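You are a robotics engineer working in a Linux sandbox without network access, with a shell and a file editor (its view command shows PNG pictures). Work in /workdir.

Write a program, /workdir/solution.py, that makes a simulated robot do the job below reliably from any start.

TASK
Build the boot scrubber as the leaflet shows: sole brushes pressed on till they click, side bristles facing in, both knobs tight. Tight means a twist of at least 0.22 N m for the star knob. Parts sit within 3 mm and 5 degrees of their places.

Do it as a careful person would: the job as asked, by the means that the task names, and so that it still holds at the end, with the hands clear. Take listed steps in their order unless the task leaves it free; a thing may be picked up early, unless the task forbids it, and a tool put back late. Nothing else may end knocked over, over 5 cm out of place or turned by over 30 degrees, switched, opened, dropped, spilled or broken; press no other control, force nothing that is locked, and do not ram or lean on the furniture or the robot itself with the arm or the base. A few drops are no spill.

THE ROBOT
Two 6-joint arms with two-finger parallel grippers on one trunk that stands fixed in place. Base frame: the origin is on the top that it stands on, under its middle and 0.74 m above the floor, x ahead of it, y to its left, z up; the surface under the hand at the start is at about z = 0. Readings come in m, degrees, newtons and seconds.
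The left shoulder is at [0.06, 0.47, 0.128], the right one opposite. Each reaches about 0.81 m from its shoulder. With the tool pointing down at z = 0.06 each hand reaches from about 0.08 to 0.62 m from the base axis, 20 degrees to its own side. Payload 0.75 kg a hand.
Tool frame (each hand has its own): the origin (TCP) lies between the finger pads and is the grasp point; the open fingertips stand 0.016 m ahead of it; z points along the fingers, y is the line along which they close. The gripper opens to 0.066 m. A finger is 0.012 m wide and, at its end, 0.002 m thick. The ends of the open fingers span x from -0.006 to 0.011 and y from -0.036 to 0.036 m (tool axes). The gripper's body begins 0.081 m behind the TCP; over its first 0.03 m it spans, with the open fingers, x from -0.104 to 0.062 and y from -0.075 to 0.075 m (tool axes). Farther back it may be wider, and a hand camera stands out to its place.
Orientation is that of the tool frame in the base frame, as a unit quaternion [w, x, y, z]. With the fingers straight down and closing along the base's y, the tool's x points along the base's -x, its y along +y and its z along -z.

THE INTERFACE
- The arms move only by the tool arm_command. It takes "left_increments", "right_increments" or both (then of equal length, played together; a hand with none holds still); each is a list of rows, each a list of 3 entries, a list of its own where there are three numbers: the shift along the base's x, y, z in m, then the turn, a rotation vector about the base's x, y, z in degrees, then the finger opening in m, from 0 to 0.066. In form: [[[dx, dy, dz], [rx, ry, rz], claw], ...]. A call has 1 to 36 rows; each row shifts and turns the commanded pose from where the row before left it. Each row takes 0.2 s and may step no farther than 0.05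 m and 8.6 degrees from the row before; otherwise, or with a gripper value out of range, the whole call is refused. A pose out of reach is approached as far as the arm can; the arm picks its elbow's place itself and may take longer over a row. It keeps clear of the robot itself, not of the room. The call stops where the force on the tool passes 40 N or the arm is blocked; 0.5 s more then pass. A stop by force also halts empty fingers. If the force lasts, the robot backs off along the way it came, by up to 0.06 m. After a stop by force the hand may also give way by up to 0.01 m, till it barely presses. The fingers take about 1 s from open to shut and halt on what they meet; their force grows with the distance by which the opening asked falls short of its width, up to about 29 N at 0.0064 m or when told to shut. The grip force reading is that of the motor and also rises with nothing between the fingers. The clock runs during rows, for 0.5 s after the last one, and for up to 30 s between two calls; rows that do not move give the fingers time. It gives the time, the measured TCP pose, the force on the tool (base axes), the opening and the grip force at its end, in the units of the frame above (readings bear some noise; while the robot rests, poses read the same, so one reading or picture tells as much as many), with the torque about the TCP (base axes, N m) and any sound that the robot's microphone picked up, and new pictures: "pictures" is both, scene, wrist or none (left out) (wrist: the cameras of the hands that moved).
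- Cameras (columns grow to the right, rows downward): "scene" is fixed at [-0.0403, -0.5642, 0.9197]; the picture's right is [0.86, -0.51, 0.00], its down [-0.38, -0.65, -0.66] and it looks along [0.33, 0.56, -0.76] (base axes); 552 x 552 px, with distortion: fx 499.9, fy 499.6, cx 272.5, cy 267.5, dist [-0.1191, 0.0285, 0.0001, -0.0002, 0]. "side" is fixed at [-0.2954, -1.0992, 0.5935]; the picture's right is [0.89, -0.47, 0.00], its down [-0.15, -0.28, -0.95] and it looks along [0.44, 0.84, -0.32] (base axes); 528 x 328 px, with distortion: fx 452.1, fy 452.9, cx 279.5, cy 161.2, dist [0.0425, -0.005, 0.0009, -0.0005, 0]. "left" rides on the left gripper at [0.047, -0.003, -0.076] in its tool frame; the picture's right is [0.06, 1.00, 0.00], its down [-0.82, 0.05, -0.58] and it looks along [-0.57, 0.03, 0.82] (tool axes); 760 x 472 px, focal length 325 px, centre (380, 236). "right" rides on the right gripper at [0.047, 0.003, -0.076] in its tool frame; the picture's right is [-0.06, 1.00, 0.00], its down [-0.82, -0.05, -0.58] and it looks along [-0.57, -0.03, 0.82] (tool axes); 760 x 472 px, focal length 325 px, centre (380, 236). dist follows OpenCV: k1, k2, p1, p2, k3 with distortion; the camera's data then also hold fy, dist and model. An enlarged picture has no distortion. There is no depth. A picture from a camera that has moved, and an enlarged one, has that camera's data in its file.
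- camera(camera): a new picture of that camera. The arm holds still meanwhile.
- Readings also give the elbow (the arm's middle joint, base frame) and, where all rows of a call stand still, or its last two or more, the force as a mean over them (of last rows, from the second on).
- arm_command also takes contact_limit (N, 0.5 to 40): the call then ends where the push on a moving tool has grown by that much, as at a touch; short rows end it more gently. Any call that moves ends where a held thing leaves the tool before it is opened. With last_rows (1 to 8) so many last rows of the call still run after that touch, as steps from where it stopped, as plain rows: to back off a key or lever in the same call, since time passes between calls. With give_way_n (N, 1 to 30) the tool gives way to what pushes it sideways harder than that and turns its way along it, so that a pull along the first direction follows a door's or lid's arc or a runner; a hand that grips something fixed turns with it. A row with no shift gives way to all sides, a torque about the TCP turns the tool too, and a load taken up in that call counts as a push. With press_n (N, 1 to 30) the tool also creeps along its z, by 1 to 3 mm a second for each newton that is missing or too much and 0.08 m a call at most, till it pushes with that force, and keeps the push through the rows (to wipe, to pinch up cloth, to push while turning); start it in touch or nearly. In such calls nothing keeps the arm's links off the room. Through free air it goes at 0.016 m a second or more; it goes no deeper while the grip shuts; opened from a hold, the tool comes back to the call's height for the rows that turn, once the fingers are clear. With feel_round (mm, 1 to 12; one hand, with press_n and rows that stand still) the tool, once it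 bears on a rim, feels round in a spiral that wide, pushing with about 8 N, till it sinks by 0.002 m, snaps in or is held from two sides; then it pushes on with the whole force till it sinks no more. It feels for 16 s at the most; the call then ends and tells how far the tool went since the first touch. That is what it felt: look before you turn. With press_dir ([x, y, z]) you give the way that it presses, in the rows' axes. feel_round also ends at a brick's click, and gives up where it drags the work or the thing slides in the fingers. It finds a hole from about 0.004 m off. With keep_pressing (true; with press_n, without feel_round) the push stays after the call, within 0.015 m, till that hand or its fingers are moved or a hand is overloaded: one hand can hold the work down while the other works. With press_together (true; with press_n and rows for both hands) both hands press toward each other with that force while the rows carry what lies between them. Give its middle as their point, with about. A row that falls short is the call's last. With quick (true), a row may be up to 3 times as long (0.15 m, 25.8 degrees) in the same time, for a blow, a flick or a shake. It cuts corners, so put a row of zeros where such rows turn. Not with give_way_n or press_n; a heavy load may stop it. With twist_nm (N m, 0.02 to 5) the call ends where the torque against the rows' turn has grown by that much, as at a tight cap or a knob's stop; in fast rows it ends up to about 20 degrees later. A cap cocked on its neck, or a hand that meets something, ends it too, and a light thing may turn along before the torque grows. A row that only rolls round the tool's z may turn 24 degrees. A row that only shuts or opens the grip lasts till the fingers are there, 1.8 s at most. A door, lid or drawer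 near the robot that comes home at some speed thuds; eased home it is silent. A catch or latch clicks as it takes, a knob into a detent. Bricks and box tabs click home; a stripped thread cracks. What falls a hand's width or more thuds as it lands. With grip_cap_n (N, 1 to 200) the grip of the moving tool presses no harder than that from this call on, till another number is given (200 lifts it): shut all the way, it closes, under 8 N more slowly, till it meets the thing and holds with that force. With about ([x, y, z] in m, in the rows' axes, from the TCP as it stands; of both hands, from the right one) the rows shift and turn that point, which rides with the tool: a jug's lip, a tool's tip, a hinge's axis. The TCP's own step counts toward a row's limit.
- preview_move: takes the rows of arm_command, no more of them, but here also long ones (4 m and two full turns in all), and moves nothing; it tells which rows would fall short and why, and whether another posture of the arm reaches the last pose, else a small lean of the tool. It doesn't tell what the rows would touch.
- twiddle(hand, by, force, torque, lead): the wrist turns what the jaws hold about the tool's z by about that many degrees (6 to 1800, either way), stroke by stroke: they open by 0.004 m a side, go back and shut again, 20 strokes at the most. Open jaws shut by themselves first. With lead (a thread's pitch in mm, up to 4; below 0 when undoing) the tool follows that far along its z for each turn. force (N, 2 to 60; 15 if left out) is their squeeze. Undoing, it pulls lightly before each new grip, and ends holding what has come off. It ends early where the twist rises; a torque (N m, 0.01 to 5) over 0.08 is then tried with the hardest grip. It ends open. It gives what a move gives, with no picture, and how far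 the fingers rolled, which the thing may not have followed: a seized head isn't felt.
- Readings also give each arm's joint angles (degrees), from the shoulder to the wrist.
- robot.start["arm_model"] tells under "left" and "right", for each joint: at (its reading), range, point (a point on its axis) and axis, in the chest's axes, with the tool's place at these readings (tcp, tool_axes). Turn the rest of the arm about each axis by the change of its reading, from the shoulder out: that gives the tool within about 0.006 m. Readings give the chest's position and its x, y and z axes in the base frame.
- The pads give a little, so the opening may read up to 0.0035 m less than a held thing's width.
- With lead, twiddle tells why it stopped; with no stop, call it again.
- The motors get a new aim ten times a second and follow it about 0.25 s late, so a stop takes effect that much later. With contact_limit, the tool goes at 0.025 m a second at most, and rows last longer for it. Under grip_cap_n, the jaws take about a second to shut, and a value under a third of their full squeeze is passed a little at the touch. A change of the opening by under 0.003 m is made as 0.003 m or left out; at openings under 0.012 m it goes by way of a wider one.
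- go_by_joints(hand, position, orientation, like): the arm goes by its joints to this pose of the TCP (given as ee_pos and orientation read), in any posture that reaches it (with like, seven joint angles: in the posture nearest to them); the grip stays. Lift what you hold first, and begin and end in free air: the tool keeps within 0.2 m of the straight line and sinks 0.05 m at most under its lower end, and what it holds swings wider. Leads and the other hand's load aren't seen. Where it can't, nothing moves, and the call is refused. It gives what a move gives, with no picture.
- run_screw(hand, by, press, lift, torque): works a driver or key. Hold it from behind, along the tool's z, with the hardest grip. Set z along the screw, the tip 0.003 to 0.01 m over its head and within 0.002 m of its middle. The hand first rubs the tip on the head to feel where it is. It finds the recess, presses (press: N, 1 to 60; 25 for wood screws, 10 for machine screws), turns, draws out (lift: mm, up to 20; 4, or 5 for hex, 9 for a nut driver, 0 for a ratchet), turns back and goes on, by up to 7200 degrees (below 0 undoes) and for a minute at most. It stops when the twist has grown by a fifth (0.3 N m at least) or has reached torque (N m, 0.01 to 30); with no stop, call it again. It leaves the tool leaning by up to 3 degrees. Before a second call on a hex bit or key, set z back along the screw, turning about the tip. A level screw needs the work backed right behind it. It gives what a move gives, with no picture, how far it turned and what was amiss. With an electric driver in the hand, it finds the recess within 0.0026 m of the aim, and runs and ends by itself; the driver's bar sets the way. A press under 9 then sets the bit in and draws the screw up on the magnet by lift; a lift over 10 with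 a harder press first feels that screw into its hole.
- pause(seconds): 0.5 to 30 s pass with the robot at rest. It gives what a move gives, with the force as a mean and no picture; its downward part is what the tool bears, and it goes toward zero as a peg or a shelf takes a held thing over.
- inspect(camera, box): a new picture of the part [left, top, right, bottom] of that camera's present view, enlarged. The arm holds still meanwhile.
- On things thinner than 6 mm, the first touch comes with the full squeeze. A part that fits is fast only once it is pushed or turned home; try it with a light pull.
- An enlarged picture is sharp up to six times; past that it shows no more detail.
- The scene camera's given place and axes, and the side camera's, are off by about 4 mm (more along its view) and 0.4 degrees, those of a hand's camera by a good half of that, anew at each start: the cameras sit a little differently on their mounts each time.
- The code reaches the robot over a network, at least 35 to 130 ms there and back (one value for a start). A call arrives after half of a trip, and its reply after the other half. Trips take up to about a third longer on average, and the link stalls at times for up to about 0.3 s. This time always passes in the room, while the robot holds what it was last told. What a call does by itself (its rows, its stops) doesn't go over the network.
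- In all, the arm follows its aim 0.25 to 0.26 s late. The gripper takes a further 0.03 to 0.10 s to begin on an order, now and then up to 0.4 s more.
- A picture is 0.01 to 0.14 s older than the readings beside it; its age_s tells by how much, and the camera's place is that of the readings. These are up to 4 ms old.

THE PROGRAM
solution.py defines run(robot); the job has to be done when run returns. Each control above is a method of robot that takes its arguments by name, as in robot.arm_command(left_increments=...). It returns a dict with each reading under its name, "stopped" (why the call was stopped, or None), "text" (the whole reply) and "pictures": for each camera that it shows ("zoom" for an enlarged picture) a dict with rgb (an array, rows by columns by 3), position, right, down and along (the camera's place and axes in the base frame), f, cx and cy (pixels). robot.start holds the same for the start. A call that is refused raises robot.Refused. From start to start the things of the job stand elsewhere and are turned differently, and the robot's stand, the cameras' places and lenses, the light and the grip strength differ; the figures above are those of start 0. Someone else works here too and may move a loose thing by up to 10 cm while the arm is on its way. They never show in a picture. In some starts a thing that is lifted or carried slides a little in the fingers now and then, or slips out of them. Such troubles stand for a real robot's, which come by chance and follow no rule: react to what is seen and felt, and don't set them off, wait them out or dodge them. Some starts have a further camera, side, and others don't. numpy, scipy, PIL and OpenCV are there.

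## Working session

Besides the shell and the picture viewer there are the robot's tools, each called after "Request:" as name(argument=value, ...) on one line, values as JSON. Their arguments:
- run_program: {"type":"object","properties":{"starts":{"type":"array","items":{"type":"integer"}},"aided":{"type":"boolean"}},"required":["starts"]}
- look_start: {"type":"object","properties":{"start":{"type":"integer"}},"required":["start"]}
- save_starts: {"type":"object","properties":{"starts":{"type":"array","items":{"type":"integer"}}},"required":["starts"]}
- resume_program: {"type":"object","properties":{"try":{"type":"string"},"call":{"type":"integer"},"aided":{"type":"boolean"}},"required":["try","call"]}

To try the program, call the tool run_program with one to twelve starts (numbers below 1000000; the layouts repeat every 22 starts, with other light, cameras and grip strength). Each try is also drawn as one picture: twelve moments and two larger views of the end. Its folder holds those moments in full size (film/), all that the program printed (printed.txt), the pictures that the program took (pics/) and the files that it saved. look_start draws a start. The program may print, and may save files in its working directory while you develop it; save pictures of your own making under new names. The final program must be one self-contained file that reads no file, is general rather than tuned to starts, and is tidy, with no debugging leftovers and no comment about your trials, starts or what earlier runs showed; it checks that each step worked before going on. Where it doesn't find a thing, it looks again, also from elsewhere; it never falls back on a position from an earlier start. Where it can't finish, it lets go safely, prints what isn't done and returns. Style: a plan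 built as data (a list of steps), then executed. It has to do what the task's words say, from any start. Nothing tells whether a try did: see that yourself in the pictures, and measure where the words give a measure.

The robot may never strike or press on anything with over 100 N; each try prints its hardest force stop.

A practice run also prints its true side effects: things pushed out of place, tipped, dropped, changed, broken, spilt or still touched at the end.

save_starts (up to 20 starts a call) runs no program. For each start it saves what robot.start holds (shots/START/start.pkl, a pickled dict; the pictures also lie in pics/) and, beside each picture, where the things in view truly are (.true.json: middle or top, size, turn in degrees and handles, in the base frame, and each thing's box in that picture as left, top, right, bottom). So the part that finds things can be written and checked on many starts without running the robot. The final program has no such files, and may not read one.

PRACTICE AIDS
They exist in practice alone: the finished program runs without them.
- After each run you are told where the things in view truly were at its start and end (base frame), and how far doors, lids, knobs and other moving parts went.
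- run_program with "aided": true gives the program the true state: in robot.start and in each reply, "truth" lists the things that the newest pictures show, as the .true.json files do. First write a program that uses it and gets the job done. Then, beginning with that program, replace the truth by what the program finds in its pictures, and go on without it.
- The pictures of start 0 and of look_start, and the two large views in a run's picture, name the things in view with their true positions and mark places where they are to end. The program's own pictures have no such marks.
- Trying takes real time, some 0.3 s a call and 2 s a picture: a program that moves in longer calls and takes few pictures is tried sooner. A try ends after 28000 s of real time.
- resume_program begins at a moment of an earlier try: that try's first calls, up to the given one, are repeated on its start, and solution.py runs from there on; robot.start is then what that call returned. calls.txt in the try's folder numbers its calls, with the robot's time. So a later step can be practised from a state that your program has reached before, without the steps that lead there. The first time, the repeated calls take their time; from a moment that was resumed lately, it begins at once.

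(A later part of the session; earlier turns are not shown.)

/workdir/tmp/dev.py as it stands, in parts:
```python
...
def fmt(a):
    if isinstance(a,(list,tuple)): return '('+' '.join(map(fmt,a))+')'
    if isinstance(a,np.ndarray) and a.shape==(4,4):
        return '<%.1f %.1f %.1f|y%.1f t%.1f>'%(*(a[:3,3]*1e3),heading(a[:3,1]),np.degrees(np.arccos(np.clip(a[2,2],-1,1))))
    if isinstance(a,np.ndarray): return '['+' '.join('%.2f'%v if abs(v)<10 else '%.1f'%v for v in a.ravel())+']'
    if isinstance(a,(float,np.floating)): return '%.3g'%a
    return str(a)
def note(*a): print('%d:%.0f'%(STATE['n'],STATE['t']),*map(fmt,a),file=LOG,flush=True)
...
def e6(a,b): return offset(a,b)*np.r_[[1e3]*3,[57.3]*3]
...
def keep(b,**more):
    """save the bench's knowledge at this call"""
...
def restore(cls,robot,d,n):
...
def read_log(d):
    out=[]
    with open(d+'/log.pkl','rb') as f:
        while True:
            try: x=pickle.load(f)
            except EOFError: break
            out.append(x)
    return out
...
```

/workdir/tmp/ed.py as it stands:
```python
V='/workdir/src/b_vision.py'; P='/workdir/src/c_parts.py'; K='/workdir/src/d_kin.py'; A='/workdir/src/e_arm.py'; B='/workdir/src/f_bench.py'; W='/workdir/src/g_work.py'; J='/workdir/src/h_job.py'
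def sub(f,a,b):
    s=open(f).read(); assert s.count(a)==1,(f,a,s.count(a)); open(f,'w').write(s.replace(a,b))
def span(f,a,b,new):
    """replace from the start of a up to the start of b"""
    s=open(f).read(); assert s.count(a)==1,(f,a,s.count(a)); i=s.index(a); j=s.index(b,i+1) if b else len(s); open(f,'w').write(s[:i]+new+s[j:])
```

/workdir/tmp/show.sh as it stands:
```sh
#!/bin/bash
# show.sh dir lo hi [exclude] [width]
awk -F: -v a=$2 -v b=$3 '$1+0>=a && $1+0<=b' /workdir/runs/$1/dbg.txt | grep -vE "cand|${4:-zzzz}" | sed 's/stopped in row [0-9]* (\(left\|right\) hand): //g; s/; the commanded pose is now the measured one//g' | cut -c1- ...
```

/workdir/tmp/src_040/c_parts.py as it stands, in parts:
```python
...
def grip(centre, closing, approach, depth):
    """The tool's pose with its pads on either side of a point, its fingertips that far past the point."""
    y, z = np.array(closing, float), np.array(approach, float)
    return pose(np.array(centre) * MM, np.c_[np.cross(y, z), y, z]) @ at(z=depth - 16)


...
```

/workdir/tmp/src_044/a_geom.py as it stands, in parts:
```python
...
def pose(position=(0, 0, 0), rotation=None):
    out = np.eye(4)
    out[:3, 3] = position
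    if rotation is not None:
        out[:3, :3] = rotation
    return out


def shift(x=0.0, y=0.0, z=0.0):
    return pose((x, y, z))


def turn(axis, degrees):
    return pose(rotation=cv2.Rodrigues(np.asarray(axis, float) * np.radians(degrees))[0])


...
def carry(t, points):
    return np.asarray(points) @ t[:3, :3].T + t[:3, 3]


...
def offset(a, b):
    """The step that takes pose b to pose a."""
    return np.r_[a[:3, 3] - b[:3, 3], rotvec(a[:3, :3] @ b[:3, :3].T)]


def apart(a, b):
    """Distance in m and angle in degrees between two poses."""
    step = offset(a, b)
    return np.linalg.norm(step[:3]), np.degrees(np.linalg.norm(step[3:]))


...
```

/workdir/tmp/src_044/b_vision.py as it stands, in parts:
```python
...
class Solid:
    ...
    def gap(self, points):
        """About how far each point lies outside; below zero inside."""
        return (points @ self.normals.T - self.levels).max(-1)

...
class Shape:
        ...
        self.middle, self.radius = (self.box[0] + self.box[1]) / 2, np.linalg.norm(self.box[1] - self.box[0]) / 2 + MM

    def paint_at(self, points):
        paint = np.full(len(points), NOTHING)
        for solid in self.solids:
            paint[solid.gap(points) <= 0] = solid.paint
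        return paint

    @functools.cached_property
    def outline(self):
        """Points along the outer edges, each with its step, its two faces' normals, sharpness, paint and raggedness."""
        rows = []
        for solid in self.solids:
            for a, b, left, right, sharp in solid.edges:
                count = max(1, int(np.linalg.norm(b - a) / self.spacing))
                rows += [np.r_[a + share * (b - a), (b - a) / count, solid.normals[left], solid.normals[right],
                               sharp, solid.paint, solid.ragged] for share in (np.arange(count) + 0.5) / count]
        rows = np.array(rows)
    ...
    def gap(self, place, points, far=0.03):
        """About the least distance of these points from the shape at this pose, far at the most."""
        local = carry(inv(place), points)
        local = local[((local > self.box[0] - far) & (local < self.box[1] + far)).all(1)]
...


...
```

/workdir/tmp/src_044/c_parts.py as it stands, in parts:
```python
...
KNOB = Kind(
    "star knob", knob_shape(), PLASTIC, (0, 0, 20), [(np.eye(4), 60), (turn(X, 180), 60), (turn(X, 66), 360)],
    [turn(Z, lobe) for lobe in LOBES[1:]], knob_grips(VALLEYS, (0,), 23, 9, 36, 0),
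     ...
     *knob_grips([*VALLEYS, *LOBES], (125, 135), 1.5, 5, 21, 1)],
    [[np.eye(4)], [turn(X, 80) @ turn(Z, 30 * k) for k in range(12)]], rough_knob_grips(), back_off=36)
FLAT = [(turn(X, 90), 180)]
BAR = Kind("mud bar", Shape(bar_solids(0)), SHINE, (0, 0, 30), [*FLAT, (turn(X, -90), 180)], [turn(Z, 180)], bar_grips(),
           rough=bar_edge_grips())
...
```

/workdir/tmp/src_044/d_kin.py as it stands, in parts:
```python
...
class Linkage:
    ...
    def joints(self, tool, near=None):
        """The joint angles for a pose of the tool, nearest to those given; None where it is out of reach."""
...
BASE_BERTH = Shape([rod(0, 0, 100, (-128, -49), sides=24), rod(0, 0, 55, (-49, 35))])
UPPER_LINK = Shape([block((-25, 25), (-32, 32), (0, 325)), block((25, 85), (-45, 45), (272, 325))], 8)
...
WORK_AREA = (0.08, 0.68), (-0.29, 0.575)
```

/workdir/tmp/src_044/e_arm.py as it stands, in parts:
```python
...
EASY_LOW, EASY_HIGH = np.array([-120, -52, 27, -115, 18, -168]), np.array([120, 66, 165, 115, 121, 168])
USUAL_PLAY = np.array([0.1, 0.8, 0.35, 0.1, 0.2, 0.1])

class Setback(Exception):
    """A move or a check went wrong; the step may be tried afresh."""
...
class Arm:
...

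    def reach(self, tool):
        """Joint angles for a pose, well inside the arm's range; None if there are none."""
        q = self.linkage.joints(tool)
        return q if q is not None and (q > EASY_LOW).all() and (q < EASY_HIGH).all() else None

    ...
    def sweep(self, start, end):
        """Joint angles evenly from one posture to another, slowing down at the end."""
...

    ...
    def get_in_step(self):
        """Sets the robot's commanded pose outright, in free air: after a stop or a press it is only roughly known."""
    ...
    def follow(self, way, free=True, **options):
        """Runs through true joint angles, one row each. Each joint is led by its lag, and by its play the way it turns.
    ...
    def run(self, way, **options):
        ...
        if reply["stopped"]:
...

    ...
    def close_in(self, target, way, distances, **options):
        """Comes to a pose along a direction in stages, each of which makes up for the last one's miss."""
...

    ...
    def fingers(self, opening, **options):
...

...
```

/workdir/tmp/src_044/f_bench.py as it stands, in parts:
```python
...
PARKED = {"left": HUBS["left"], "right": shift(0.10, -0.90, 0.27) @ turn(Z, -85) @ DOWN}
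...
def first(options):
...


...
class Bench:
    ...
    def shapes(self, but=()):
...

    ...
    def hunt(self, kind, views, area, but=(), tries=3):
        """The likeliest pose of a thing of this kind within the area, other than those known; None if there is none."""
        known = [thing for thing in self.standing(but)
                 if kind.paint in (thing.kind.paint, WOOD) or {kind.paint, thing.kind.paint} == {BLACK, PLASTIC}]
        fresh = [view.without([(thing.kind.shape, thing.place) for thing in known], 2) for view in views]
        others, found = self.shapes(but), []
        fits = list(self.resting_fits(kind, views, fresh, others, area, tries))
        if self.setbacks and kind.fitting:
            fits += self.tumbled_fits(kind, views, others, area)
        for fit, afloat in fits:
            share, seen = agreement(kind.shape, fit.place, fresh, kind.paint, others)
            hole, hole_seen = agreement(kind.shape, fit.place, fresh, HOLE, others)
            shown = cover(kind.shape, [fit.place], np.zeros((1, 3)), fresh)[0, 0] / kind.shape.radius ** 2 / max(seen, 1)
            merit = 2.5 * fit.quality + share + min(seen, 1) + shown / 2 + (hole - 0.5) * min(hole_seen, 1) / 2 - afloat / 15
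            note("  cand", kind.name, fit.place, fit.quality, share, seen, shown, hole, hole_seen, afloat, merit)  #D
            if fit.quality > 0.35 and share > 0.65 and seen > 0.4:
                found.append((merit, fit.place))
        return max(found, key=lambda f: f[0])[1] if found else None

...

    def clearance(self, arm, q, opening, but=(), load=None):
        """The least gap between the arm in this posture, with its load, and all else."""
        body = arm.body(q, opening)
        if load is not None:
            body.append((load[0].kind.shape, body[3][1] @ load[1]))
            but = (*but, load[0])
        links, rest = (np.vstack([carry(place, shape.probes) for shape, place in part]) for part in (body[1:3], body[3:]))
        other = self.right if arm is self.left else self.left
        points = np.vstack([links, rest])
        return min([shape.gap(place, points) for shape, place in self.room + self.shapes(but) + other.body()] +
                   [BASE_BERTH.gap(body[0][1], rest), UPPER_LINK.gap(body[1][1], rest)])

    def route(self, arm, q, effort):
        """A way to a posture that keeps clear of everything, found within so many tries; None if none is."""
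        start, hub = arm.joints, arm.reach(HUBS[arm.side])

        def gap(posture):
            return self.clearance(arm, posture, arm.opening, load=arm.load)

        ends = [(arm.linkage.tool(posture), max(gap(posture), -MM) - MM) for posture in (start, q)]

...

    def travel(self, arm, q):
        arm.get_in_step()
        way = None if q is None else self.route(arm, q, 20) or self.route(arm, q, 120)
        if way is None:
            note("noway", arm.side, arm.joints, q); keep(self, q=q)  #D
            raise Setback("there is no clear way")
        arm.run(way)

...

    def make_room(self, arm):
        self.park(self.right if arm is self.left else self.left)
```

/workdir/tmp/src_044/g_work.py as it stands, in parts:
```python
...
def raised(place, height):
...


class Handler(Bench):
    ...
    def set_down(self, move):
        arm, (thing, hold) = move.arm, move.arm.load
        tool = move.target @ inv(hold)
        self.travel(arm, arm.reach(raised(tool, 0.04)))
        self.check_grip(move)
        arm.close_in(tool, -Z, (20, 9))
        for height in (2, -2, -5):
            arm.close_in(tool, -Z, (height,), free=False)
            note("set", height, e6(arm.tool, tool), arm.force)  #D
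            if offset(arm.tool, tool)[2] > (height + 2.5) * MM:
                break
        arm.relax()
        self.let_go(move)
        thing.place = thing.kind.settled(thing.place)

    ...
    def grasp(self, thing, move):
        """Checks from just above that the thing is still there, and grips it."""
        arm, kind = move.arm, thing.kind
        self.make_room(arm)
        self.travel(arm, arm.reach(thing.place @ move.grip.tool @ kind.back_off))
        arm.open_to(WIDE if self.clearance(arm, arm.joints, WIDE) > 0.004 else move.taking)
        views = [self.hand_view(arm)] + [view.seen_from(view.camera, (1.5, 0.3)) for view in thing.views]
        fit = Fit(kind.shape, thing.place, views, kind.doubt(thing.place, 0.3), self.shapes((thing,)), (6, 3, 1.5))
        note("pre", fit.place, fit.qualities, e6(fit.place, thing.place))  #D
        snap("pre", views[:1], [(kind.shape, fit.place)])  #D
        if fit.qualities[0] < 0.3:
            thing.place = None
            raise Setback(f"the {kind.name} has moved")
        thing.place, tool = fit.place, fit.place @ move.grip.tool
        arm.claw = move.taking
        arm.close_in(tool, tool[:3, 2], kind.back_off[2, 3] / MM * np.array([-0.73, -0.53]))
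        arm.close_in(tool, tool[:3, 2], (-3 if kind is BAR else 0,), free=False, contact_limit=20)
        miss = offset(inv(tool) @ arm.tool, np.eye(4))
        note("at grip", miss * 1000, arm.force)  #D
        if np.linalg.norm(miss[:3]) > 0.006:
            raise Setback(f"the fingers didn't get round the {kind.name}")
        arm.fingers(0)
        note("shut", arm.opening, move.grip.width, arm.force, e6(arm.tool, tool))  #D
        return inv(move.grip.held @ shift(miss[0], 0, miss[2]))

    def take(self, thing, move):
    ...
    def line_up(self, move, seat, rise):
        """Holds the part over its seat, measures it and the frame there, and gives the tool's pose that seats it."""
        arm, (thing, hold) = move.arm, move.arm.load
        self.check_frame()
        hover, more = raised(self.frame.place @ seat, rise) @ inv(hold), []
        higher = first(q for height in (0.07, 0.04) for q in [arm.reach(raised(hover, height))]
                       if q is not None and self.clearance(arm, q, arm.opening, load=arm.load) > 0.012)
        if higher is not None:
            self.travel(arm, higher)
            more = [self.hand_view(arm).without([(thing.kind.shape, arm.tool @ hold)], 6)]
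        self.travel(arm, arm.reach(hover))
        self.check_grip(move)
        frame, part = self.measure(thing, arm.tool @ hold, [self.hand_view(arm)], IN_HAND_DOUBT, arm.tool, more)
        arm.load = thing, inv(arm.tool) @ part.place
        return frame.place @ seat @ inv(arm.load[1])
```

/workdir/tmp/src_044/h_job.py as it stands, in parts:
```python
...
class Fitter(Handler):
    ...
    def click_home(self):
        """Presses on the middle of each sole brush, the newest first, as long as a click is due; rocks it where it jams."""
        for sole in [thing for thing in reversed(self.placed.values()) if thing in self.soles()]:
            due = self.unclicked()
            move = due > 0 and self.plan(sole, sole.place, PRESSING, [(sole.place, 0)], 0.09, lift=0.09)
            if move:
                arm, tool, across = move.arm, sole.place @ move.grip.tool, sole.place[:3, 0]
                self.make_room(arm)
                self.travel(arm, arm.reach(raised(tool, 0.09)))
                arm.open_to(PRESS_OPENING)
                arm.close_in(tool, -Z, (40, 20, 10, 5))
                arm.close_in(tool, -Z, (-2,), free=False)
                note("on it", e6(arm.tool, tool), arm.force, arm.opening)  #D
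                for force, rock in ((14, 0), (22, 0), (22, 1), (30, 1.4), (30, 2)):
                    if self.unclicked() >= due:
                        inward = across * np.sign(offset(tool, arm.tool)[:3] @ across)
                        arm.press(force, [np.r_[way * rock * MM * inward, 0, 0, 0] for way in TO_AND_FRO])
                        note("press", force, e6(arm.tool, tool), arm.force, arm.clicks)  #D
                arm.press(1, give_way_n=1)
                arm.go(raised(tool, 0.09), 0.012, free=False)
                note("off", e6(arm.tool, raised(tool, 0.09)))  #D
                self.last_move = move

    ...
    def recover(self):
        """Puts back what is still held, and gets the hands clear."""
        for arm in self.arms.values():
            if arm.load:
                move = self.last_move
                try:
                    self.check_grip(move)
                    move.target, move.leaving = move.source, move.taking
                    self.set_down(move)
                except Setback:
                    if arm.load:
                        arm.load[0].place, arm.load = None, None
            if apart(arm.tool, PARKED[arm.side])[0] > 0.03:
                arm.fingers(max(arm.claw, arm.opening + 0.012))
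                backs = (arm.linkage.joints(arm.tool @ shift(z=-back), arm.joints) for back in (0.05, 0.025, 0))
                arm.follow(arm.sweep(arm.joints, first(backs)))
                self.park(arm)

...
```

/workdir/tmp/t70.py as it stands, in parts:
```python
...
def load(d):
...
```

```bash
cd /workdir; sed -n 1,140p src/b_vision.py; grep -n "class Surplus" -A75 src/b_vision.py; cat tmp/stub_resume.py tmp/t89.py
```

```text
# ---------------------------------------------------------------- shapes

GREEN, WOOD, YELLOW, BLUE, BLACK, STEEL, SHINE, HOLE, GLOSS, PLASTIC = range(10)
NOTHING = -1
FUZZY = 0.5 * MM
ALL_ROUND = np.array([(turn(Z, 137.5 * k) @ turn(Y, np.degrees(np.arccos(k / 150 - 1))))[:3, 2] for k in range(301)])


class Solid:
    """A convex prism or stump between two level outlines, given in mm; ragged is how far its edges stray."""

    def __init__(self, foot, top, zs, paint, smooth=False, ragged=0.2):
        n = len(foot)
        foot, top = (np.c_[outline, np.full(n, z)] * MM for outline, z in zip((foot, top), zs))
        sides = unit(np.cross(np.roll(foot, -1, 0) - foot, top - foot))
        self.normals = np.vstack([sides, -Z, Z])
        self.levels = np.r_[(sides * foot).sum(1), -foot[0, 2], top[0, 2]]
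        self.corners, self.paint, self.ragged = np.vstack([foot, top]), paint, ragged * MM
        self.edges, self.quads = [], []
        for i in range(1, n - 1, 2):
            fan = [0, i, i + 1, (i + 2) % n]
            self.quads += [(foot[fan], -Z), (top[fan], Z)]
        for i in range(n):
            j = (i + 1) % n
            self.quads.append((np.array([foot[i], foot[j], top[j], top[i]]), sides[i]))
            self.edges += [(foot[i], foot[j], i, n, True), (top[i], top[j], i, n + 1, True),
                           (foot[j], top[j], i, j, not smooth)]

    def moved(self, place):
        other = copy.copy(self)
        other.normals, other.corners = self.normals @ place[:3, :3].T, carry(place, self.corners)
        other.levels = self.levels + other.normals @ place[:3, 3]
        other.edges = [(carry(place, a), carry(place, b), *rest) for a, b, *rest in self.edges]
        other.quads = [(carry(place, quad), place[:3, :3] @ normal) for quad, normal in self.quads]
        return other

    def gap(self, points):
        """About how far each point lies outside; below zero inside."""
        return (points @ self.normals.T - self.levels).max(-1)

    def entry(self, eye, rays):
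        """How far along each ray the solid is entered, infinite where it is missed."""
        rate = rays @ self.normals.T
        reach = (self.levels - self.normals @ eye) / np.where(np.abs(rate) < 1e-12, 1e-12, rate)
        near, far = np.where(rate < 0, reach, -np.inf).max(1), np.where(rate >= 0, reach, np.inf).min(1)
        return np.where((near < far) & (near > 0), near, np.inf)


def oblong(xs, ys):
    (x0, x1), (y0, y1) = sorted(xs), sorted(ys)
    return [(x0, y0), (x1, y0), (x1, y1), (x0, y1)]


def block(xs, ys, zs, paint=NOTHING, top=None, **more):
    return Solid(oblong(xs, ys), oblong(*(top or (xs, ys))), zs, paint, **more)


def rod(x, y, radius, zs, paint=NOTHING, taper=1.0, sides=12, **more):
    angles = np.arange(sides) * 2 * np.pi / sides
    ring = np.c_[np.cos(angles), np.sin(angles)] * radius * 2 / (1 + np.cos(np.pi / sides))
    return Solid(ring + (x, y), ring * taper + (x, y), zs, paint, smooth=True, **more)


class Shape:
    """Solids that make up one thing."""

    def __init__(self, solids, spacing=3.0):
        self.solids, self.spacing = solids, spacing * MM
        self.corners = np.vstack([s.corners for s in solids])
        self.box = self.corners.min(0), self.corners.max(0)
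        self.middle, self.radius = (self.box[0] + self.box[1]) / 2, np.linalg.norm(self.box[1] - self.box[0]) / 2 + MM

    def paint_at(self, points):
        paint = np.full(len(points), NOTHING)
        for solid in self.solids:
            paint[solid.gap(points) <= 0] = solid.paint
        return paint

    def outline(self):
        """Points along the outer edges, each with its step, its two faces' normals, sharpness, paint and raggedness."""
        rows = []
        for solid in self.solids:
            for a, b, left, right, sharp in solid.edges:
                count = max(1, int(np.linalg.norm(b - a) / self.spacing))
                rows += [np.r_[a + share * (b - a), (b - a) / count, solid.normals[left], solid.normals[right],
                               sharp, solid.paint, solid.ragged] for share in (np.arange(count) + 0.5) / count]
        rows = np.array(rows)
        points, left, right, paint = rows[:, :3], rows[:, 6:9], rows[:, 9:12], rows[:, 13]
        on_left, on_right, beyond = (self.paint_at(points + 0.1 * MM * unit(way))
                                     for way in (left - right, right - left, left + right))
        flush = ((on_left == paint) | (on_right == paint)) & (beyond == NOTHING)
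        rows = rows[~flush & ((on_left == NOTHING) | (on_right == NOTHING))]
        return (*np.split(rows[:, :12], 4, axis=1), rows[:, 12] > 0, rows[:, 13].astype(int), rows[:, 14])

    def skin(self):
        """Points spread over the outer faces, each with its outward normal times its area, and its paint."""
        quads = [(quad, normal, np.linalg.norm(np.cross(quad[2] - quad[0], quad[3] - quad[1])) / 2, solid.paint)
                 for solid in self.solids for quad, normal in solid.quads]
        spacing, rows = np.sqrt(sum(quad[2] for quad in quads) / 260), []
        for (a, b, c, d), normal, area, paint in quads:
            across, up = (max(1, round(np.linalg.norm(v) / spacing)) for v in (b - a, d - a))
            rows += [np.r_[(1 - v) * (a + u * (b - a)) + v * (d + u * (c - d)), normal * area / across / up, paint]
                     for u in (np.arange(across) + 0.5) / across for v in (np.arange(up) + 0.5) / up]
        rows = np.array(rows)
        rows = rows[self.paint_at(rows[:, :3] + 0.3 * MM * unit(rows[:, 3:6])) == NOTHING]
        return rows[:, :3], rows[:, 3:6], rows[:, 6].astype(int)

    def unhidden(self):
        """For each of the directions all round: which of the skin's points the shape itself doesn't hide from there."""
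        lifted = self.skin[0] + 0.2 * MM * unit(self.skin[1])
        return np.array([(cast([(self, np.eye(4))], eye, lifted - eye)[0] > 1) | (self.skin[1] @ eye < 0) for eye in ALL_ROUND])

    def probes(self):
        """Points all over the faces, edges included, to try for collisions."""
        points = []
        for (a, b, c, d), _ in (quad for solid in self.solids for quad in solid.quads):
            u, v = np.meshgrid(*(np.linspace(0, 1, int(np.linalg.norm(side) / (3 * self.spacing)) + 2) for side in (b - a, d - a)))
            u, v = u.reshape(-1, 1), v.reshape(-1, 1)
            points.append((1 - v) * (a + u * (b - a)) + v * (d + u * (c - d)))
        return np.unique(np.vstack(points).round(4), axis=0)

    def gap(self, place, points, far=0.03):
        """About the least distance of these points from the shape at this pose, far at the most."""
        local = carry(inv(place), points)
        local = local[((local > self.box[0] - far) & (local < self.box[1] + far)).all(1)]
        return min(far, *(solid.gap(local).min() for solid in self.solids)) if len(local) else far


def cast(things, eye, rays):
    """Depth and paint of the first of the (shape, pose) pairs that each ray meets."""
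    depth, paint = np.full(len(rays), np.inf), np.full(len(rays), NOTHING)
    for shape, place in things:
        own_eye, own_rays = carry(inv(place), eye), rays @ place[:3, :3]
        near = np.flatnonzero(np.linalg.norm(np.cross(unit(own_rays), shape.middle - own_eye), axis=1) < shape.radius)
396:class Surplus:
397-    """What some views show besides the known things, as proof for or against a further shape, which may lie any way up."""
398-
399-    def __init__(self, shape, paint, views, others):
400-        self.shape, self.paint, self.layers = shape, paint, []
401-        for view in views:
402-            depth, known = view.render(others)
403-            proofs = {}
404-            for own in set(shape.skin[2]):
405-                expected = np.uint8(np.isin(known, (BLACK, PLASTIC) if own in (BLACK, PLASTIC) else own))
406-                most = (1 if own == paint else 0.5) * (1 - cv2.dilate(expected, np.ones((7, 7))))
407-                proofs[own] = np.float32(np.minimum(2 * view.paints[own] - 1, most) * (1 - view.blind))
408-            self.layers.append((view, np.minimum(depth, 9), proofs))
409-
410-    def proof(self, points, paints, areas=None):
411-        total = 0
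412-        for view, depth, proofs in self.layers:
413-            pixels, to_eye = view.project(points), view.camera[:3, 3] - points
414-            shown = -to_eye @ view.camera[:3, 2] < pick(depth, pixels) + 0.004
415-            weight = shown if areas is None else shown * np.maximum((areas * unit(to_eye)).sum(-1), 0)
416-            total += weight * sum((paints == own) * pick(proof, pixels, cv2.BORDER_CONSTANT) for own, proof in proofs.items())
417-        return total
418-
419-    def score(self, middles, turns):
420-        points, areas, paints = self.shape.skin
421-        axes = np.float32(turns.as_matrix().transpose(0, 2, 1))
422-        return self.proof(np.float32(points - self.shape.middle) @ axes + middles[:, None], paints, np.float32(areas) @ axes).sum(1)
423-
424-    def search(self, area, chance, trials=2000, climbers=24, steps=30):
425-        """The likeliest poses within an area, by random trials of which the best then climb by ever smaller random steps."""
426-        low, high = np.transpose([*area, (0.005, 0.1)])
427-        spots = chance.uniform(low, high, (100000, 3))
428-        signs = self.proof(spots, self.paint)
429-        middles = spots[np.argsort(-signs)[:trials]]
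430-        lengthwise = "XYZ"[np.argmax(self.shape.box[1] - self.shape.box[0])]
431-        angles = chance.uniform(-1, 1, (trials, 3)) * (180, 20, 180)
432-        turns = Rotation.from_euler("ZYX" if lengthwise == "X" else "ZXY", angles, degrees=True)
433-        best = np.argsort(-self.score(middles, turns))[:climbers]
434-        for size in np.geomspace(1, 0.1, 14):
435-            parents, moving = np.repeat(best, steps), (np.arange(climbers * steps) % steps > 0)[:, None]
436-            middles = middles[parents] + moving * size * chance.normal(0, self.shape.radius / 10, (len(parents), 3))
437-            sway = np.where(np.array(list("XYZ")) == lengthwise, 25, 8)
438-            turns = turns[parents] * Rotation.from_rotvec(moving * size * chance.normal(0, sway, (len(parents), 3)), degrees=True)
439-            scores = self.score(middles, turns)
440-            best = scores.reshape(climbers, steps).argmax(1) + steps * np.arange(climbers)
441-        found = []
442-        for k in best[np.argsort(-scores[best])]:
443-            place = pose(middles[k], turns[k].as_matrix()) @ pose(-self.shape.middle)
444-            note("  cand climbed", place, scores[k] * 1e6)  #D
445-            if scores[k] > 0.7 * scores.max() > 0 and all(np.abs(place[2] - other[2]).max() > 0.3 for other in found):
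446-                found.append(place)
447-        return found[:3]
448-
449-
450-def agreement(shape, place, views, paint, others=()):
451-    """Of the shape's area in this paint: the share that the views bear out, and the share that they can see."""
452-    points, areas, paints = shape.skin
453-    points, areas = carry(place, points[paints == paint]), areas[paints == paint] @ place[:3, :3].T
454-    right = seen = whole = 0.0
455-    for view in views:
456-        eye, pixels = view.camera[:3, 3], view.project(points)
457-        facing = np.maximum((areas * unit(eye - points)).sum(1), 0) * (cast([(shape, place)], eye, points - eye)[0] > 0.995)
458-        shown = facing * view.shows(pixels) * (cast(others, eye, points - eye)[0] > 1)
459-        right, seen, whole = right + shown @ pick(view.paints[paint], pixels), seen + shown.sum(), max(whole, facing.sum())
460-    return right / (seen + 1e-9), seen / (whole + 1e-9)
import sys; sys.path.insert(0,'/workdir/tmp')
from dev import *
D,N='DIR',CALL
def go(robot):
    b,m=restore(Fitter,robot,D,N); k=m['step']
    b.left.clicks=len(b.soles())-b.right.clicks
    EXTRA
    while k<len(PLAN) and k<=LAST and b.persist(b.carry_out,PLAN[k]): print('Done',k); k+=1
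def run(robot): guarded(go,robot)
import sys; sys.path.insert(0,'/workdir/tmp')
from dev import *
d,n=sys.argv[1],int(sys.argv[2]); L=read_log('/workdir/runs/'+d)
class R: start=[x[2] for x in L[1:n+1] if 'left_ee_pos' in x[2]][-1]
b,m=restore(Fitter,R,d,n); a=b.left if len(sys.argv)<4 else b.right
def gaps(a,q,w):
    body=a.body(q,w); o=[]
    for nm,(sh,pl) in zip('upper fore palm f1 f2'.split(),body[1:]):
        pts=carry(pl,sh.probes)
        for k,(s,p) in enumerate(b.room+b.shapes()):
            g=s.gap(p,pts)
            if g<.012: o.append('%s-%s %.1f'%(nm,(['table','wall','next','leaflet']+[t.kind.name for t in b.standing()])[k],g*1e3))
    return o
print(fmt(a.tool),fmt(a.tool[:3,:3]),a.opening,gaps(a,a.joints,a.opening))
if 'q' in m: print(gaps(a,m['q'],a.opening))
```

```bash
cd /workdir; grep -n "noway" runs/044_start96/dbg.txt | head -2 | cut -c1-200; grep -n "KEPT" runs/044_start92/dbg.txt | head; grep -n "KEPT" runs/044_start98/dbg.txt | tail -12; tmp/show.sh 044_start92 224 330 "route|preview|in step" 150 | head -50
```

```text
488:448:989 noway right [43.5 5.65 106.4 4.81 72.3 -135.3] None
492:450:992 noway right [43.5 1.90 97.5 4.59 84.8 -134.1] None
83:53:132 KEPT 0 step
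100:67:177 KEPT 0 seat step
119:103:262 KEPT 1 step
139:123:307 KEPT 1 step
279:169:378 KEPT 1 step
360:183:403 KEPT 1 seat step
379:219:488 KEPT 2 step
401:227:503 KEPT 2 step
450:235:517 KEPT 2 step
499:243:533 KEPT 2 step
586:545:1567 KEPT 7 step
625:550:1567 KEPT q
630:553:1624 KEPT q
632:553:1624 KEPT 7 step
672:558:1624 KEPT q
677:561:1681 KEPT q
679:561:1681 KEPT 7 step
717:566:1681 KEPT q
722:569:1734 KEPT q
724:569:1734 KEPT 7 step
764:574:1734 KEPT q
769:577:1789 KEPT q
224:492 seek black sole brush <311.7 543.5 17.2|y174.8 t91.5>
224:492 ground 0 [-0.98 -0.52 0.44 0.65] <311.7 543.5 17.3|y174.8 t91.5>
224:492 plan black sole brush 0
224:492 stage 1 2494
224:492 plan black sole brush 50
224:492 plan black sole brush 50
224:492 stage 1 2167
224:492 plan black sole brush 50
224:492 plan black sole brush 50
224:492 stage 1 1955
224:492 plan black sole brush 324
224:492 plan black sole brush 324
224:492 SETBACK there is no way to get hold of the black sole brush
227:503 KEPT 2 step
228:503 frame 0.692 [-0.05 -0.10 0.00 -0.01 0.01 -0.01]
230:503 stock board 0.987 1.85
232:506 seek black sole brush <310.6 544.4 14.8|y175.7 t92.9>
232:506 ground 0 [-5.18 -4.26 -4.16 -1.58] <310.1 544.1 19.6|y175.5 t92.8>
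232:506 plan black sole brush 0
232:506 stage 1 2494
232:506 plan black sole brush 50
232:506 plan black sole brush 50
232:506 stage 1 2167
232:506 plan black sole brush 50
232:506 plan black sole brush 50
232:506 stage 1 1966
232:506 plan black sole brush 339
232:506 plan black sole brush 339
232:506 SETBACK there is no way to get hold of the black sole brush
235:517 KEPT 2 step
236:517 frame 0.688 [-0.09 -0.09 0.00 -0.01 0.01 0.01]
238:517 stock board 0.978 1.86
240:521 seek black sole brush <310.7 543.3 16.3|y175.2 t91.2>
240:521 ground 0 [-1.78 -1.41 -0.41 -0.05] <310.6 543.2 17.1|y175.2 t91.1>
240:521 plan black sole brush 0
240:521 stage 1 2489
240:521 plan black sole brush 50
240:521 plan black sole brush 50
240:521 stage 1 2166
240:521 plan black sole brush 50
240:521 plan black sole brush 50
240:521 stage 1 2007
240:521 plan black sole brush 322
240:521 plan black sole brush 322
240:521 SETBACK there is no way to get hold of the black sole brush
243:533 KEPT 2 step
244:533 frame 0.692 [-0.03 -0.06 0.00 0.00 0.00 0.00]
246:533 stock board 0.962 1.9
248:536 seek black sole brush <311.5 543.7 16.3|y175.0 t91.9>
248:536 ground 0 [-2.17 -1.57 -0.74 -0.38] <311.6 543.7 17.4|y175.1 t91.9>
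```

```bash
cd /workdir/tmp; cat > e45.py <<'E'
from ed import *
# 1: gaps per obstacle
span(B,'    def clearance(self, arm, q, opening, but=(), load=None):','    def route(','''    def gaps(self, arm, q, opening, but=(), load=None):
        """The gaps between the arm in this posture, with its load, and each other thing."""
        body = arm.body(q, opening)
        if load is not None:
            body.append((load[0].kind.shape, body[3][1] @ load[1]))
            but = (*but, load[0])
        links, rest = (np.vstack([carry(place, shape.probes) for shape, place in part]) for part in (body[1:3], body[3:]))
        other = self.right if arm is self.left else self.left
        points = np.vstack([links, rest])
        return np.array([shape.gap(place, points) for shape, place in self.room + self.shapes(but) + other.body()] +
                        [BASE_BERTH.gap(body[0][1], rest), UPPER_LINK.gap(body[1][1], rest)])

    def clearance(self, *posture, **more):
        return self.gaps(*posture, **more).min()

''')
span(B,'        def gap(posture):','        @functools.cache\n        def clear','''        ends = [(arm.linkage.tool(posture), self.gaps(arm, posture, arm.opening, load=arm.load)) for posture in (start, q)]

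        def safe(posture):
            """The gaps may be as narrow as at an end of the way, but have to widen with the distance from there."""
            tool = arm.linkage.tool(posture)
            needed = [max(gaps.min(), 0) - MM + 0.1 * far + np.minimum(0, gaps + 0.4 * far)
                      for end, gaps in ends for far in [apart(tool, end)[0]]]
            return (self.gaps(arm, posture, arm.opening, load=arm.load) > np.min(needed, axis=0).clip(max=0.015)).all()

''')
span(B,'    def travel(self, arm, q):','    def make_room','''    def travel(self, arm, tool):
        arm.get_in_step()
        q = arm.reach(tool, SLACK)
        way = None if q is None else self.route(arm, q, 20) or self.route(arm, q, 120)
        if way is None:
            note("noway", arm.side, arm.joints, q); keep(self, q=q)  #D
            raise Setback("there is no clear way")
        arm.run(way)

    def draw_back(self, arm):
        """Backs the hand off along its fingers, or else straight up, as far as that takes it into nothing."""
        needed = self.gaps(arm, arm.joints, arm.opening).clip(max=0.008) - MM
        postures = [arm.reach(pose(far * way) @ arm.tool, SLACK) for far in (0.05, 0.025) for way in (-arm.tool[:3, 2], Z)]
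        q = first(q for q in postures if q is not None and np.abs(q - arm.joints).max() < 45
                  and (self.gaps(arm, q, arm.opening) > needed).all())
        arm.follow([arm.joints] if q is None else arm.sweep(arm.joints, q))

    def park(self, arm):
        if apart(arm.tool, PARKED[arm.side])[0] > 0.03:
            self.travel(arm, PARKED[arm.side])

''')
sub(A,'''    def reach(self, tool):
        """Joint angles for a pose, well inside the arm's range; None if there are none."""
        q = self.linkage.joints(tool)
        return q if q is not None and (q > EASY_LOW).all() and (q < EASY_HIGH).all() else None''','''    def reach(self, tool, slack=0):
        """Joint angles for a pose, well inside the arm's range; None if there are none."""
        q = self.linkage.joints(tool)
        return q if q is not None and (q > EASY_LOW - slack).all() and (q < EASY_HIGH + slack).all() else None''')
sub(A,'USUAL_PLAY = np.array([0.1, 0.8, 0.35, 0.1, 0.2, 0.1])','SLACK, USUAL_PLAY = np.array([10, 3, 10, 15, 10, 4]), np.array([0.1, 0.8, 0.35, 0.1, 0.2, 0.1])')
sub(W,'self.travel(arm, arm.reach(raised(tool, 0.04)))','self.travel(arm, raised(tool, 0.04))')
sub(W,'self.travel(arm, arm.reach(thing.place @ move.grip.tool @ kind.back_off))','self.travel(arm, thing.place @ move.grip.tool @ kind.back_off)')
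sub(W,'self.travel(arm, higher)','self.travel(arm, arm.linkage.tool(higher))')
sub(W,'self.travel(arm, arm.reach(hover))','self.travel(arm, hover)')
sub(J,'self.travel(arm, arm.reach(raised(tool, 0.09)))','self.travel(arm, raised(tool, 0.09))')
sub(J,'''                backs = (arm.linkage.joints(arm.tool @ shift(z=-back), arm.joints) for back in (0.05, 0.025, 0))
                arm.follow(arm.sweep(arm.joints, first(backs)))
''','''                self.draw_back(arm)
''')
# 5
sub(W,'''        arm.close_in(tool, tool[:3, 2], (-3 if kind is BAR else 0,), free=False, contact_limit=20)
        miss = offset(inv(tool) @ arm.tool, np.eye(4))
        note("at grip", miss * 1000, arm.force)  #D
        if np.linalg.norm(miss[:3]) > 0.006:
            raise Setback(f"the fingers didn't get round the {kind.name}")
        arm.fingers(0)
        note("shut", arm.opening, move.grip.width, arm.force, e6(arm.tool, tool))  #D
        return inv(move.grip.held @ shift(miss[0], 0, miss[2]))
''','''        for _ in range(2):
            arm.close_in(tool, tool[:3, 2], (-3 if kind is BAR else 0,), free=False, contact_limit=20)
            miss = offset(inv(tool) @ arm.tool, np.eye(4))
            note("at grip", miss * 1000, arm.force)  #D
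            if np.linalg.norm(miss[:3]) < 0.006:
                arm.fingers(0)
                note("shut", arm.opening, move.grip.width, arm.force, e6(arm.tool, tool))  #D
                return inv(move.grip.held @ shift(miss[0], 0, miss[2]))
        raise Setback(f"the fingers didn't get round the {kind.name}")
''')
# 2
sub(P,'[(np.eye(4), 60), (turn(X, 180), 60), (turn(X, 66), 360)],','[(np.eye(4), 60), (turn(X, 180), 60), (turn(X, 66), 360), (turn(X, 90), 360)],')
sub(P,'turn(X, 80) @ turn(Z, 30 * k)','turn(X, 77) @ turn(Z, 30 * k)')
sub(B,'''        if self.setbacks and kind.fitting:
''','''        if kind.fitting and (self.setbacks or (area is not WORK_AREA and all(fit.quality < 0.55 for fit, _ in fits))):
''')
E
python e45.py; cat dev.py | head -70; cat t23.py
```

```text
"""dev harness: runs src/* with notes to dbg.txt, records calls"""
import sys,os,time,pickle,traceback; sys.path.insert(0,'/workdir/tmp')
import lib
from lib import *
LOG=open('dbg.txt','w') if '/runs/' in os.getcwd() else sys.stdout
STATE=dict(n=0,t=0,truth={},pics=0)
def fmt(a):
    if isinstance(a,(list,tuple)): return '('+' '.join(map(fmt,a))+')'
    if isinstance(a,np.ndarray) and a.shape==(4,4):
        return '<%.1f %.1f %.1f|y%.1f t%.1f>'%(*(a[:3,3]*1e3),heading(a[:3,1]),np.degrees(np.arccos(np.clip(a[2,2],-1,1))))
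    if isinstance(a,np.ndarray): return '['+' '.join('%.2f'%v if abs(v)<10 else '%.1f'%v for v in a.ravel())+']'
    if isinstance(a,(float,np.floating)): return '%.3g'%a
    return str(a)
def note(*a): print('%d:%.0f'%(STATE['n'],STATE['t']),*map(fmt,a),file=LOG,flush=True)
lib.note=note
def e6(a,b): return offset(a,b)*np.r_[[1e3]*3,[57.3]*3]
lib.e6=e6
def snap(name,views,things,at=None,rad=.1):
    if views and ('/runs/' in os.getcwd() or STATE.get('snap')):
        ims=[draw(v,things) if at is None else crop(v,at,rad if not name.startswith('star') else .04,things,420) for v in views]
        save(('' if '/runs/' in os.getcwd() else '/workdir/tmp/')+'s%03d_%s.jpg'%(STATE['n'],name.replace(' ','')),tile(ims,min(len(views),3)))
lib.snap=snap; lib.fmt=fmt
KINDS={k.name:k for k in vars(lib).values() if isinstance(k,Kind)}
def keep(b,**more):
    """save the bench's knowledge at this call"""
    things=[b.frame,b.board,b.holder,*b.parts]
    d=dict(things=[{k:v for k,v in vars(t).items() if k not in('kind','views')} for t in things],more=more,
           arms=[{**{k:v for k,v in vars(a).items() if k not in('robot','linkage','load','reply')},'load':a.load and (things.index(a.load[0]),a.load[1])} for a in b.arms.values()],
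           own={k:v for k,v in vars(b).items() if k not in('robot','arms','left','right','frame','board','holder','parts','last_move','placed','bar_ends','last_overview')},
           placed={PLAN.index(s):things.index(t) for s,t in b.placed.items()})
    m=getattr(b,'last_move',None); d['move']=m and {**vars(m),'arm':m.arm.side}
    if '/runs/' in os.getcwd(): pickle.dump(d,open('k%03d.pkl'%STATE['n'],'wb'))
    note('KEPT',*[v for v in more.values() if isinstance(v,int)],*more)
lib.keep=keep
def restore(cls,robot,d,n):
    S=pickle.load(open(f'/workdir/runs/{d}/k{n:03d}.pkl','rb'))
    now=robot.start; robot.start=pickle.load(open('/workdir/shots/0/start.pkl','rb')); b=cls(robot); robot.start=now
    things=[b.frame,b.board,b.holder,*b.parts]; STATE['n']=n
    for t,v in zip(things,S['things']): vars(t).update(v)
    for a,v in zip(b.arms.values(),S['arms']):
        vars(a).update(v); a.load=v['load'] and (things[v['load'][0]],v['load'][1])
    vars(b).update(S['own']); b.placed={PLAN[s]:things[t] for s,t in S.get('placed',{}).items()}
    if len(b.room)==3: b.room.append((LEAFLET,pickle.load(open('/workdir/tmp/leaflets.pkl','rb'))[int(d.split('start')[1])%22]))
    if S.get('move'):
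        b.last_move=m=Move(*[None]*6); vars(m).update(S['move']); m.arm=b.arms[m.arm]
    for a in b.arms.values(): a.absorb(robot.start) if a.side+'_ee_pos' in robot.start else 0
    return b,S['more']
class Rec:
    def __init__(s,robot): s.r=robot; s.start=robot.start; s.Refused=robot.Refused; s.f=open('log.pkl','wb'); s.put(robot.start)
    def put(s,x):
        r=x[2] if isinstance(x,tuple) else x
        pics={k:{**p,'rgb':cv2.imencode('.png',p['rgb'],[16,1])[1]} for k,p in (r.get('pictures') or {}).items()}
        r={**r,'pictures':pics}; pickle.dump((*x[:2],r) if isinstance(x,tuple) else r,s.f); s.f.flush()
    def __getattr__(s,n):
        f=getattr(s.r,n)
        def g(**kw):
            r=f(**kw); s.put((n,kw,r)); STATE['n']+=1; STATE['t']=r.get('time',STATE['t']); seen(n,kw,r); return r
        return g
def seen(n,kw,r):
    extra=[l for l in r.get('text','').split('\n') if l and not l.startswith(('left','right','chest','time','truth','picture','stops so far'))] if n not in('inspect','camera') else []
    if extra or r.get('stopped'): note('   !',n,r.get('stopped'),' | '.join(extra)[:500],[k for k in r if not k.startswith(('left','right','chest')) and k not in('time','text','stopped','pictures')])
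def read_log(d):
    out=[]
    with open(d+'/log.pkl','rb') as f:
        while True:
            try: x=pickle.load(f)
            except EOFError: break
            out.append(x)
    return out
def unpack(r): return {**r,'pictures':{k:{**p,'rgb':cv2.imdecode(p['rgb'],1)} for k,p in r['pictures'].items()}}
import sys,time,io; sys.path.insert(0,'/workdir/tmp')
from dev import *
import dev; dev.LOG=io.StringIO()
S=[s.seats[k] for s,k in zip(PLAN,(0,1,0,0,1,0,1,0))]
for s in map(int,sys.argv[1:]):
    b=true_bench(Handler,s,1 if s%2 else -1); out=[]
    order=[0,3,4,7,1,2,5,6]; seats=list(S)
    if np.linalg.norm((b.frame.place@S[4])[:3,3]-b.right.linkage.shoulder)<np.linalg.norm((b.frame.place@S[5])[:3,3]-b.right.linkage.shoulder): seats[4],seats[5]=S[5],S[4]
    for i,seat,rise in zip(order,seats,[s.rise*MM for s in PLAN]):
        t=b.parts[i]; o=t.kind.name[:2]+':'
        if t.place is None: out.append(o+'?'); continue
        goals=[(b.frame.place@seat@tw,0) for tw in t.kind.twins]; t0=time.time()
        for k in range(4):
            m=b.plan(t,t.place,t.kind.fitting,goals,rise)
            if m: o+=m.arm.side[0].upper(); break
            m=b.plan_stage(t,goals,rise)
            if not m: o+='FAIL'; break
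            t.place=t.kind.settled(m.target); o+='%s(%.0f,%.0f,%.0f)'%(m.arm.side[0],*t.middle[:2]*100,carry(t.place,t.kind.shape.corners)[:,2].min()*1e3)
        if time.time()-t0>3: o+='[%.0fs]'%(time.time()-t0)
        t.seat=seat; t.place=b.frame.place@seat
        if t.kind is KNOB:
            pl=raised(t.place,.007); m=b.plan(t,pl,KNOB.fitting,[(pl,0)],0,lift=0); o+="+"+(m.arm.side[0] if m else "FAIL")
        if 'sole' in t.kind.name:
            m=b.plan(t,t.place,PRESSING,[(t.place,0)],0.09,lift=0.09); o+='+'+(m.arm.side[0]+'%.0f'%m.cost if m else 'FAIL')
        out.append(o)
    print(s,' '.join(out),flush=True)
```

```bash
cd /workdir; tmp/show.sh 044_start96 425 452 "route|preview|in step" 190 | head -30; cat > tmp/t90.py <<'E'
import sys; sys.path.insert(0,'/workdir/tmp')
from dev import *
d,n='044_start96',448; L=read_log('/workdir/runs/'+d)
class R: start=[x[2] for x in L[1:n+1] if 'left_ee_pos' in x[2]][-1]
b,m=restore(Fitter,R,d,n); a=b.right; mv=b.last_move
for h in (0,.036,.063,.088):
  print(h, fmt(a.linkage.joints(raised(mv.target,h)@inv(a.load[1]))), fmt(a.linkage.joints(raised(mv.target,h)@mv.grip.held)))
E
python tmp/t90.py; grep -n "def true_bench" -A28 tmp/dev.py
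```

```text
432:952 measure (0.751 0.826 0.812) [-1.57 -3.00 -1.76 0.14 0.18 -0.24] (0.952 0.684 0.818) [3.24 -1.48 -1.84 -0.36 -0.47 -0.06]
432:952 SEAT side brush 0.84 [0.14 -1.18 1.33 0.02 -0.30 -0.35]
432:952 KEPT 5 step
433:952 frame 0.83 [-0.07 -0.21 -0.00 0.03 -0.01 -0.06]
435:952 stock board 0.984 1.45
439:965 seek side brush <309.8 -200.0 33.8|y-3.5 t6.1>
439:965 ground 0 [0.96 0.97 4.54 4.55] <309.8 -200.0 33.8|y-3.5 t6.1>
439:965 plan side brush 42 5.9 right <16.0 1.0 17.9|y0.0 t168.0> <322.8 9.7 84.9|y-178.6 t0.1> 0.066 0.065
442:980 pre <310.3 -200.0 34.0|y-3.6 t6.1> (0.953 0.842 0.748) [0.46 0.02 0.17 0.16 0.04 -0.10]
445:985 at grip [-2.02 -0.89 -0.73 5.31 4.56 -7.33] [0.40 0.40 1.00]
446:987 shut 0.0538 0.054 [1.20 -0.10 5.90] [-2.08 0.71 0.14 0.22 -0.17 0.39]
447:989 lifted 0.0538 [0.00 0.60 -2.90]
447:989 KEPT 5 seat step
448:989 frame 0.839 [0.01 0.06 0.00 0.01 -0.00 0.00]
448:989 noway right [43.5 5.65 106.4 4.81 72.3 -135.3] None
448:989 KEPT q
448:989 trouble there is no clear way
450:992 frame 0.809 [0.08 0.17 -0.00 0.01 0.00 -0.01]
450:992 noway right [43.5 1.90 97.5 4.59 84.8 -134.1] None
450:992 KEPT q
450:992 trouble there is no clear way
452:993 frame 0.821 [-0.03 0.06 -0.00 0.00 0.00 -0.00]
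452:993 noway right [43.5 1.85 97.4 4.59 84.8 -134.1] None
452:993 KEPT q
452:993 trouble there is no clear way
0 [65.9 41.0 51.9 -11.0 81.9 65.6] [66.1 40.8 52.5 -11.0 81.6 65.8]
0.036 [65.9 41.1 44.8 -10.9 88.8 64.3] [66.1 40.8 45.6 -10.9 88.4 64.5]
0.063 [65.9 42.4 37.3 -10.9 94.9 63.1] [66.1 42.0 38.3 -10.9 94.4 63.4]
0.088 [65.9 45.7 26.3 -11.1 102.5 61.6] [66.1 44.9 27.9 -11.1 101.7 61.9]
```

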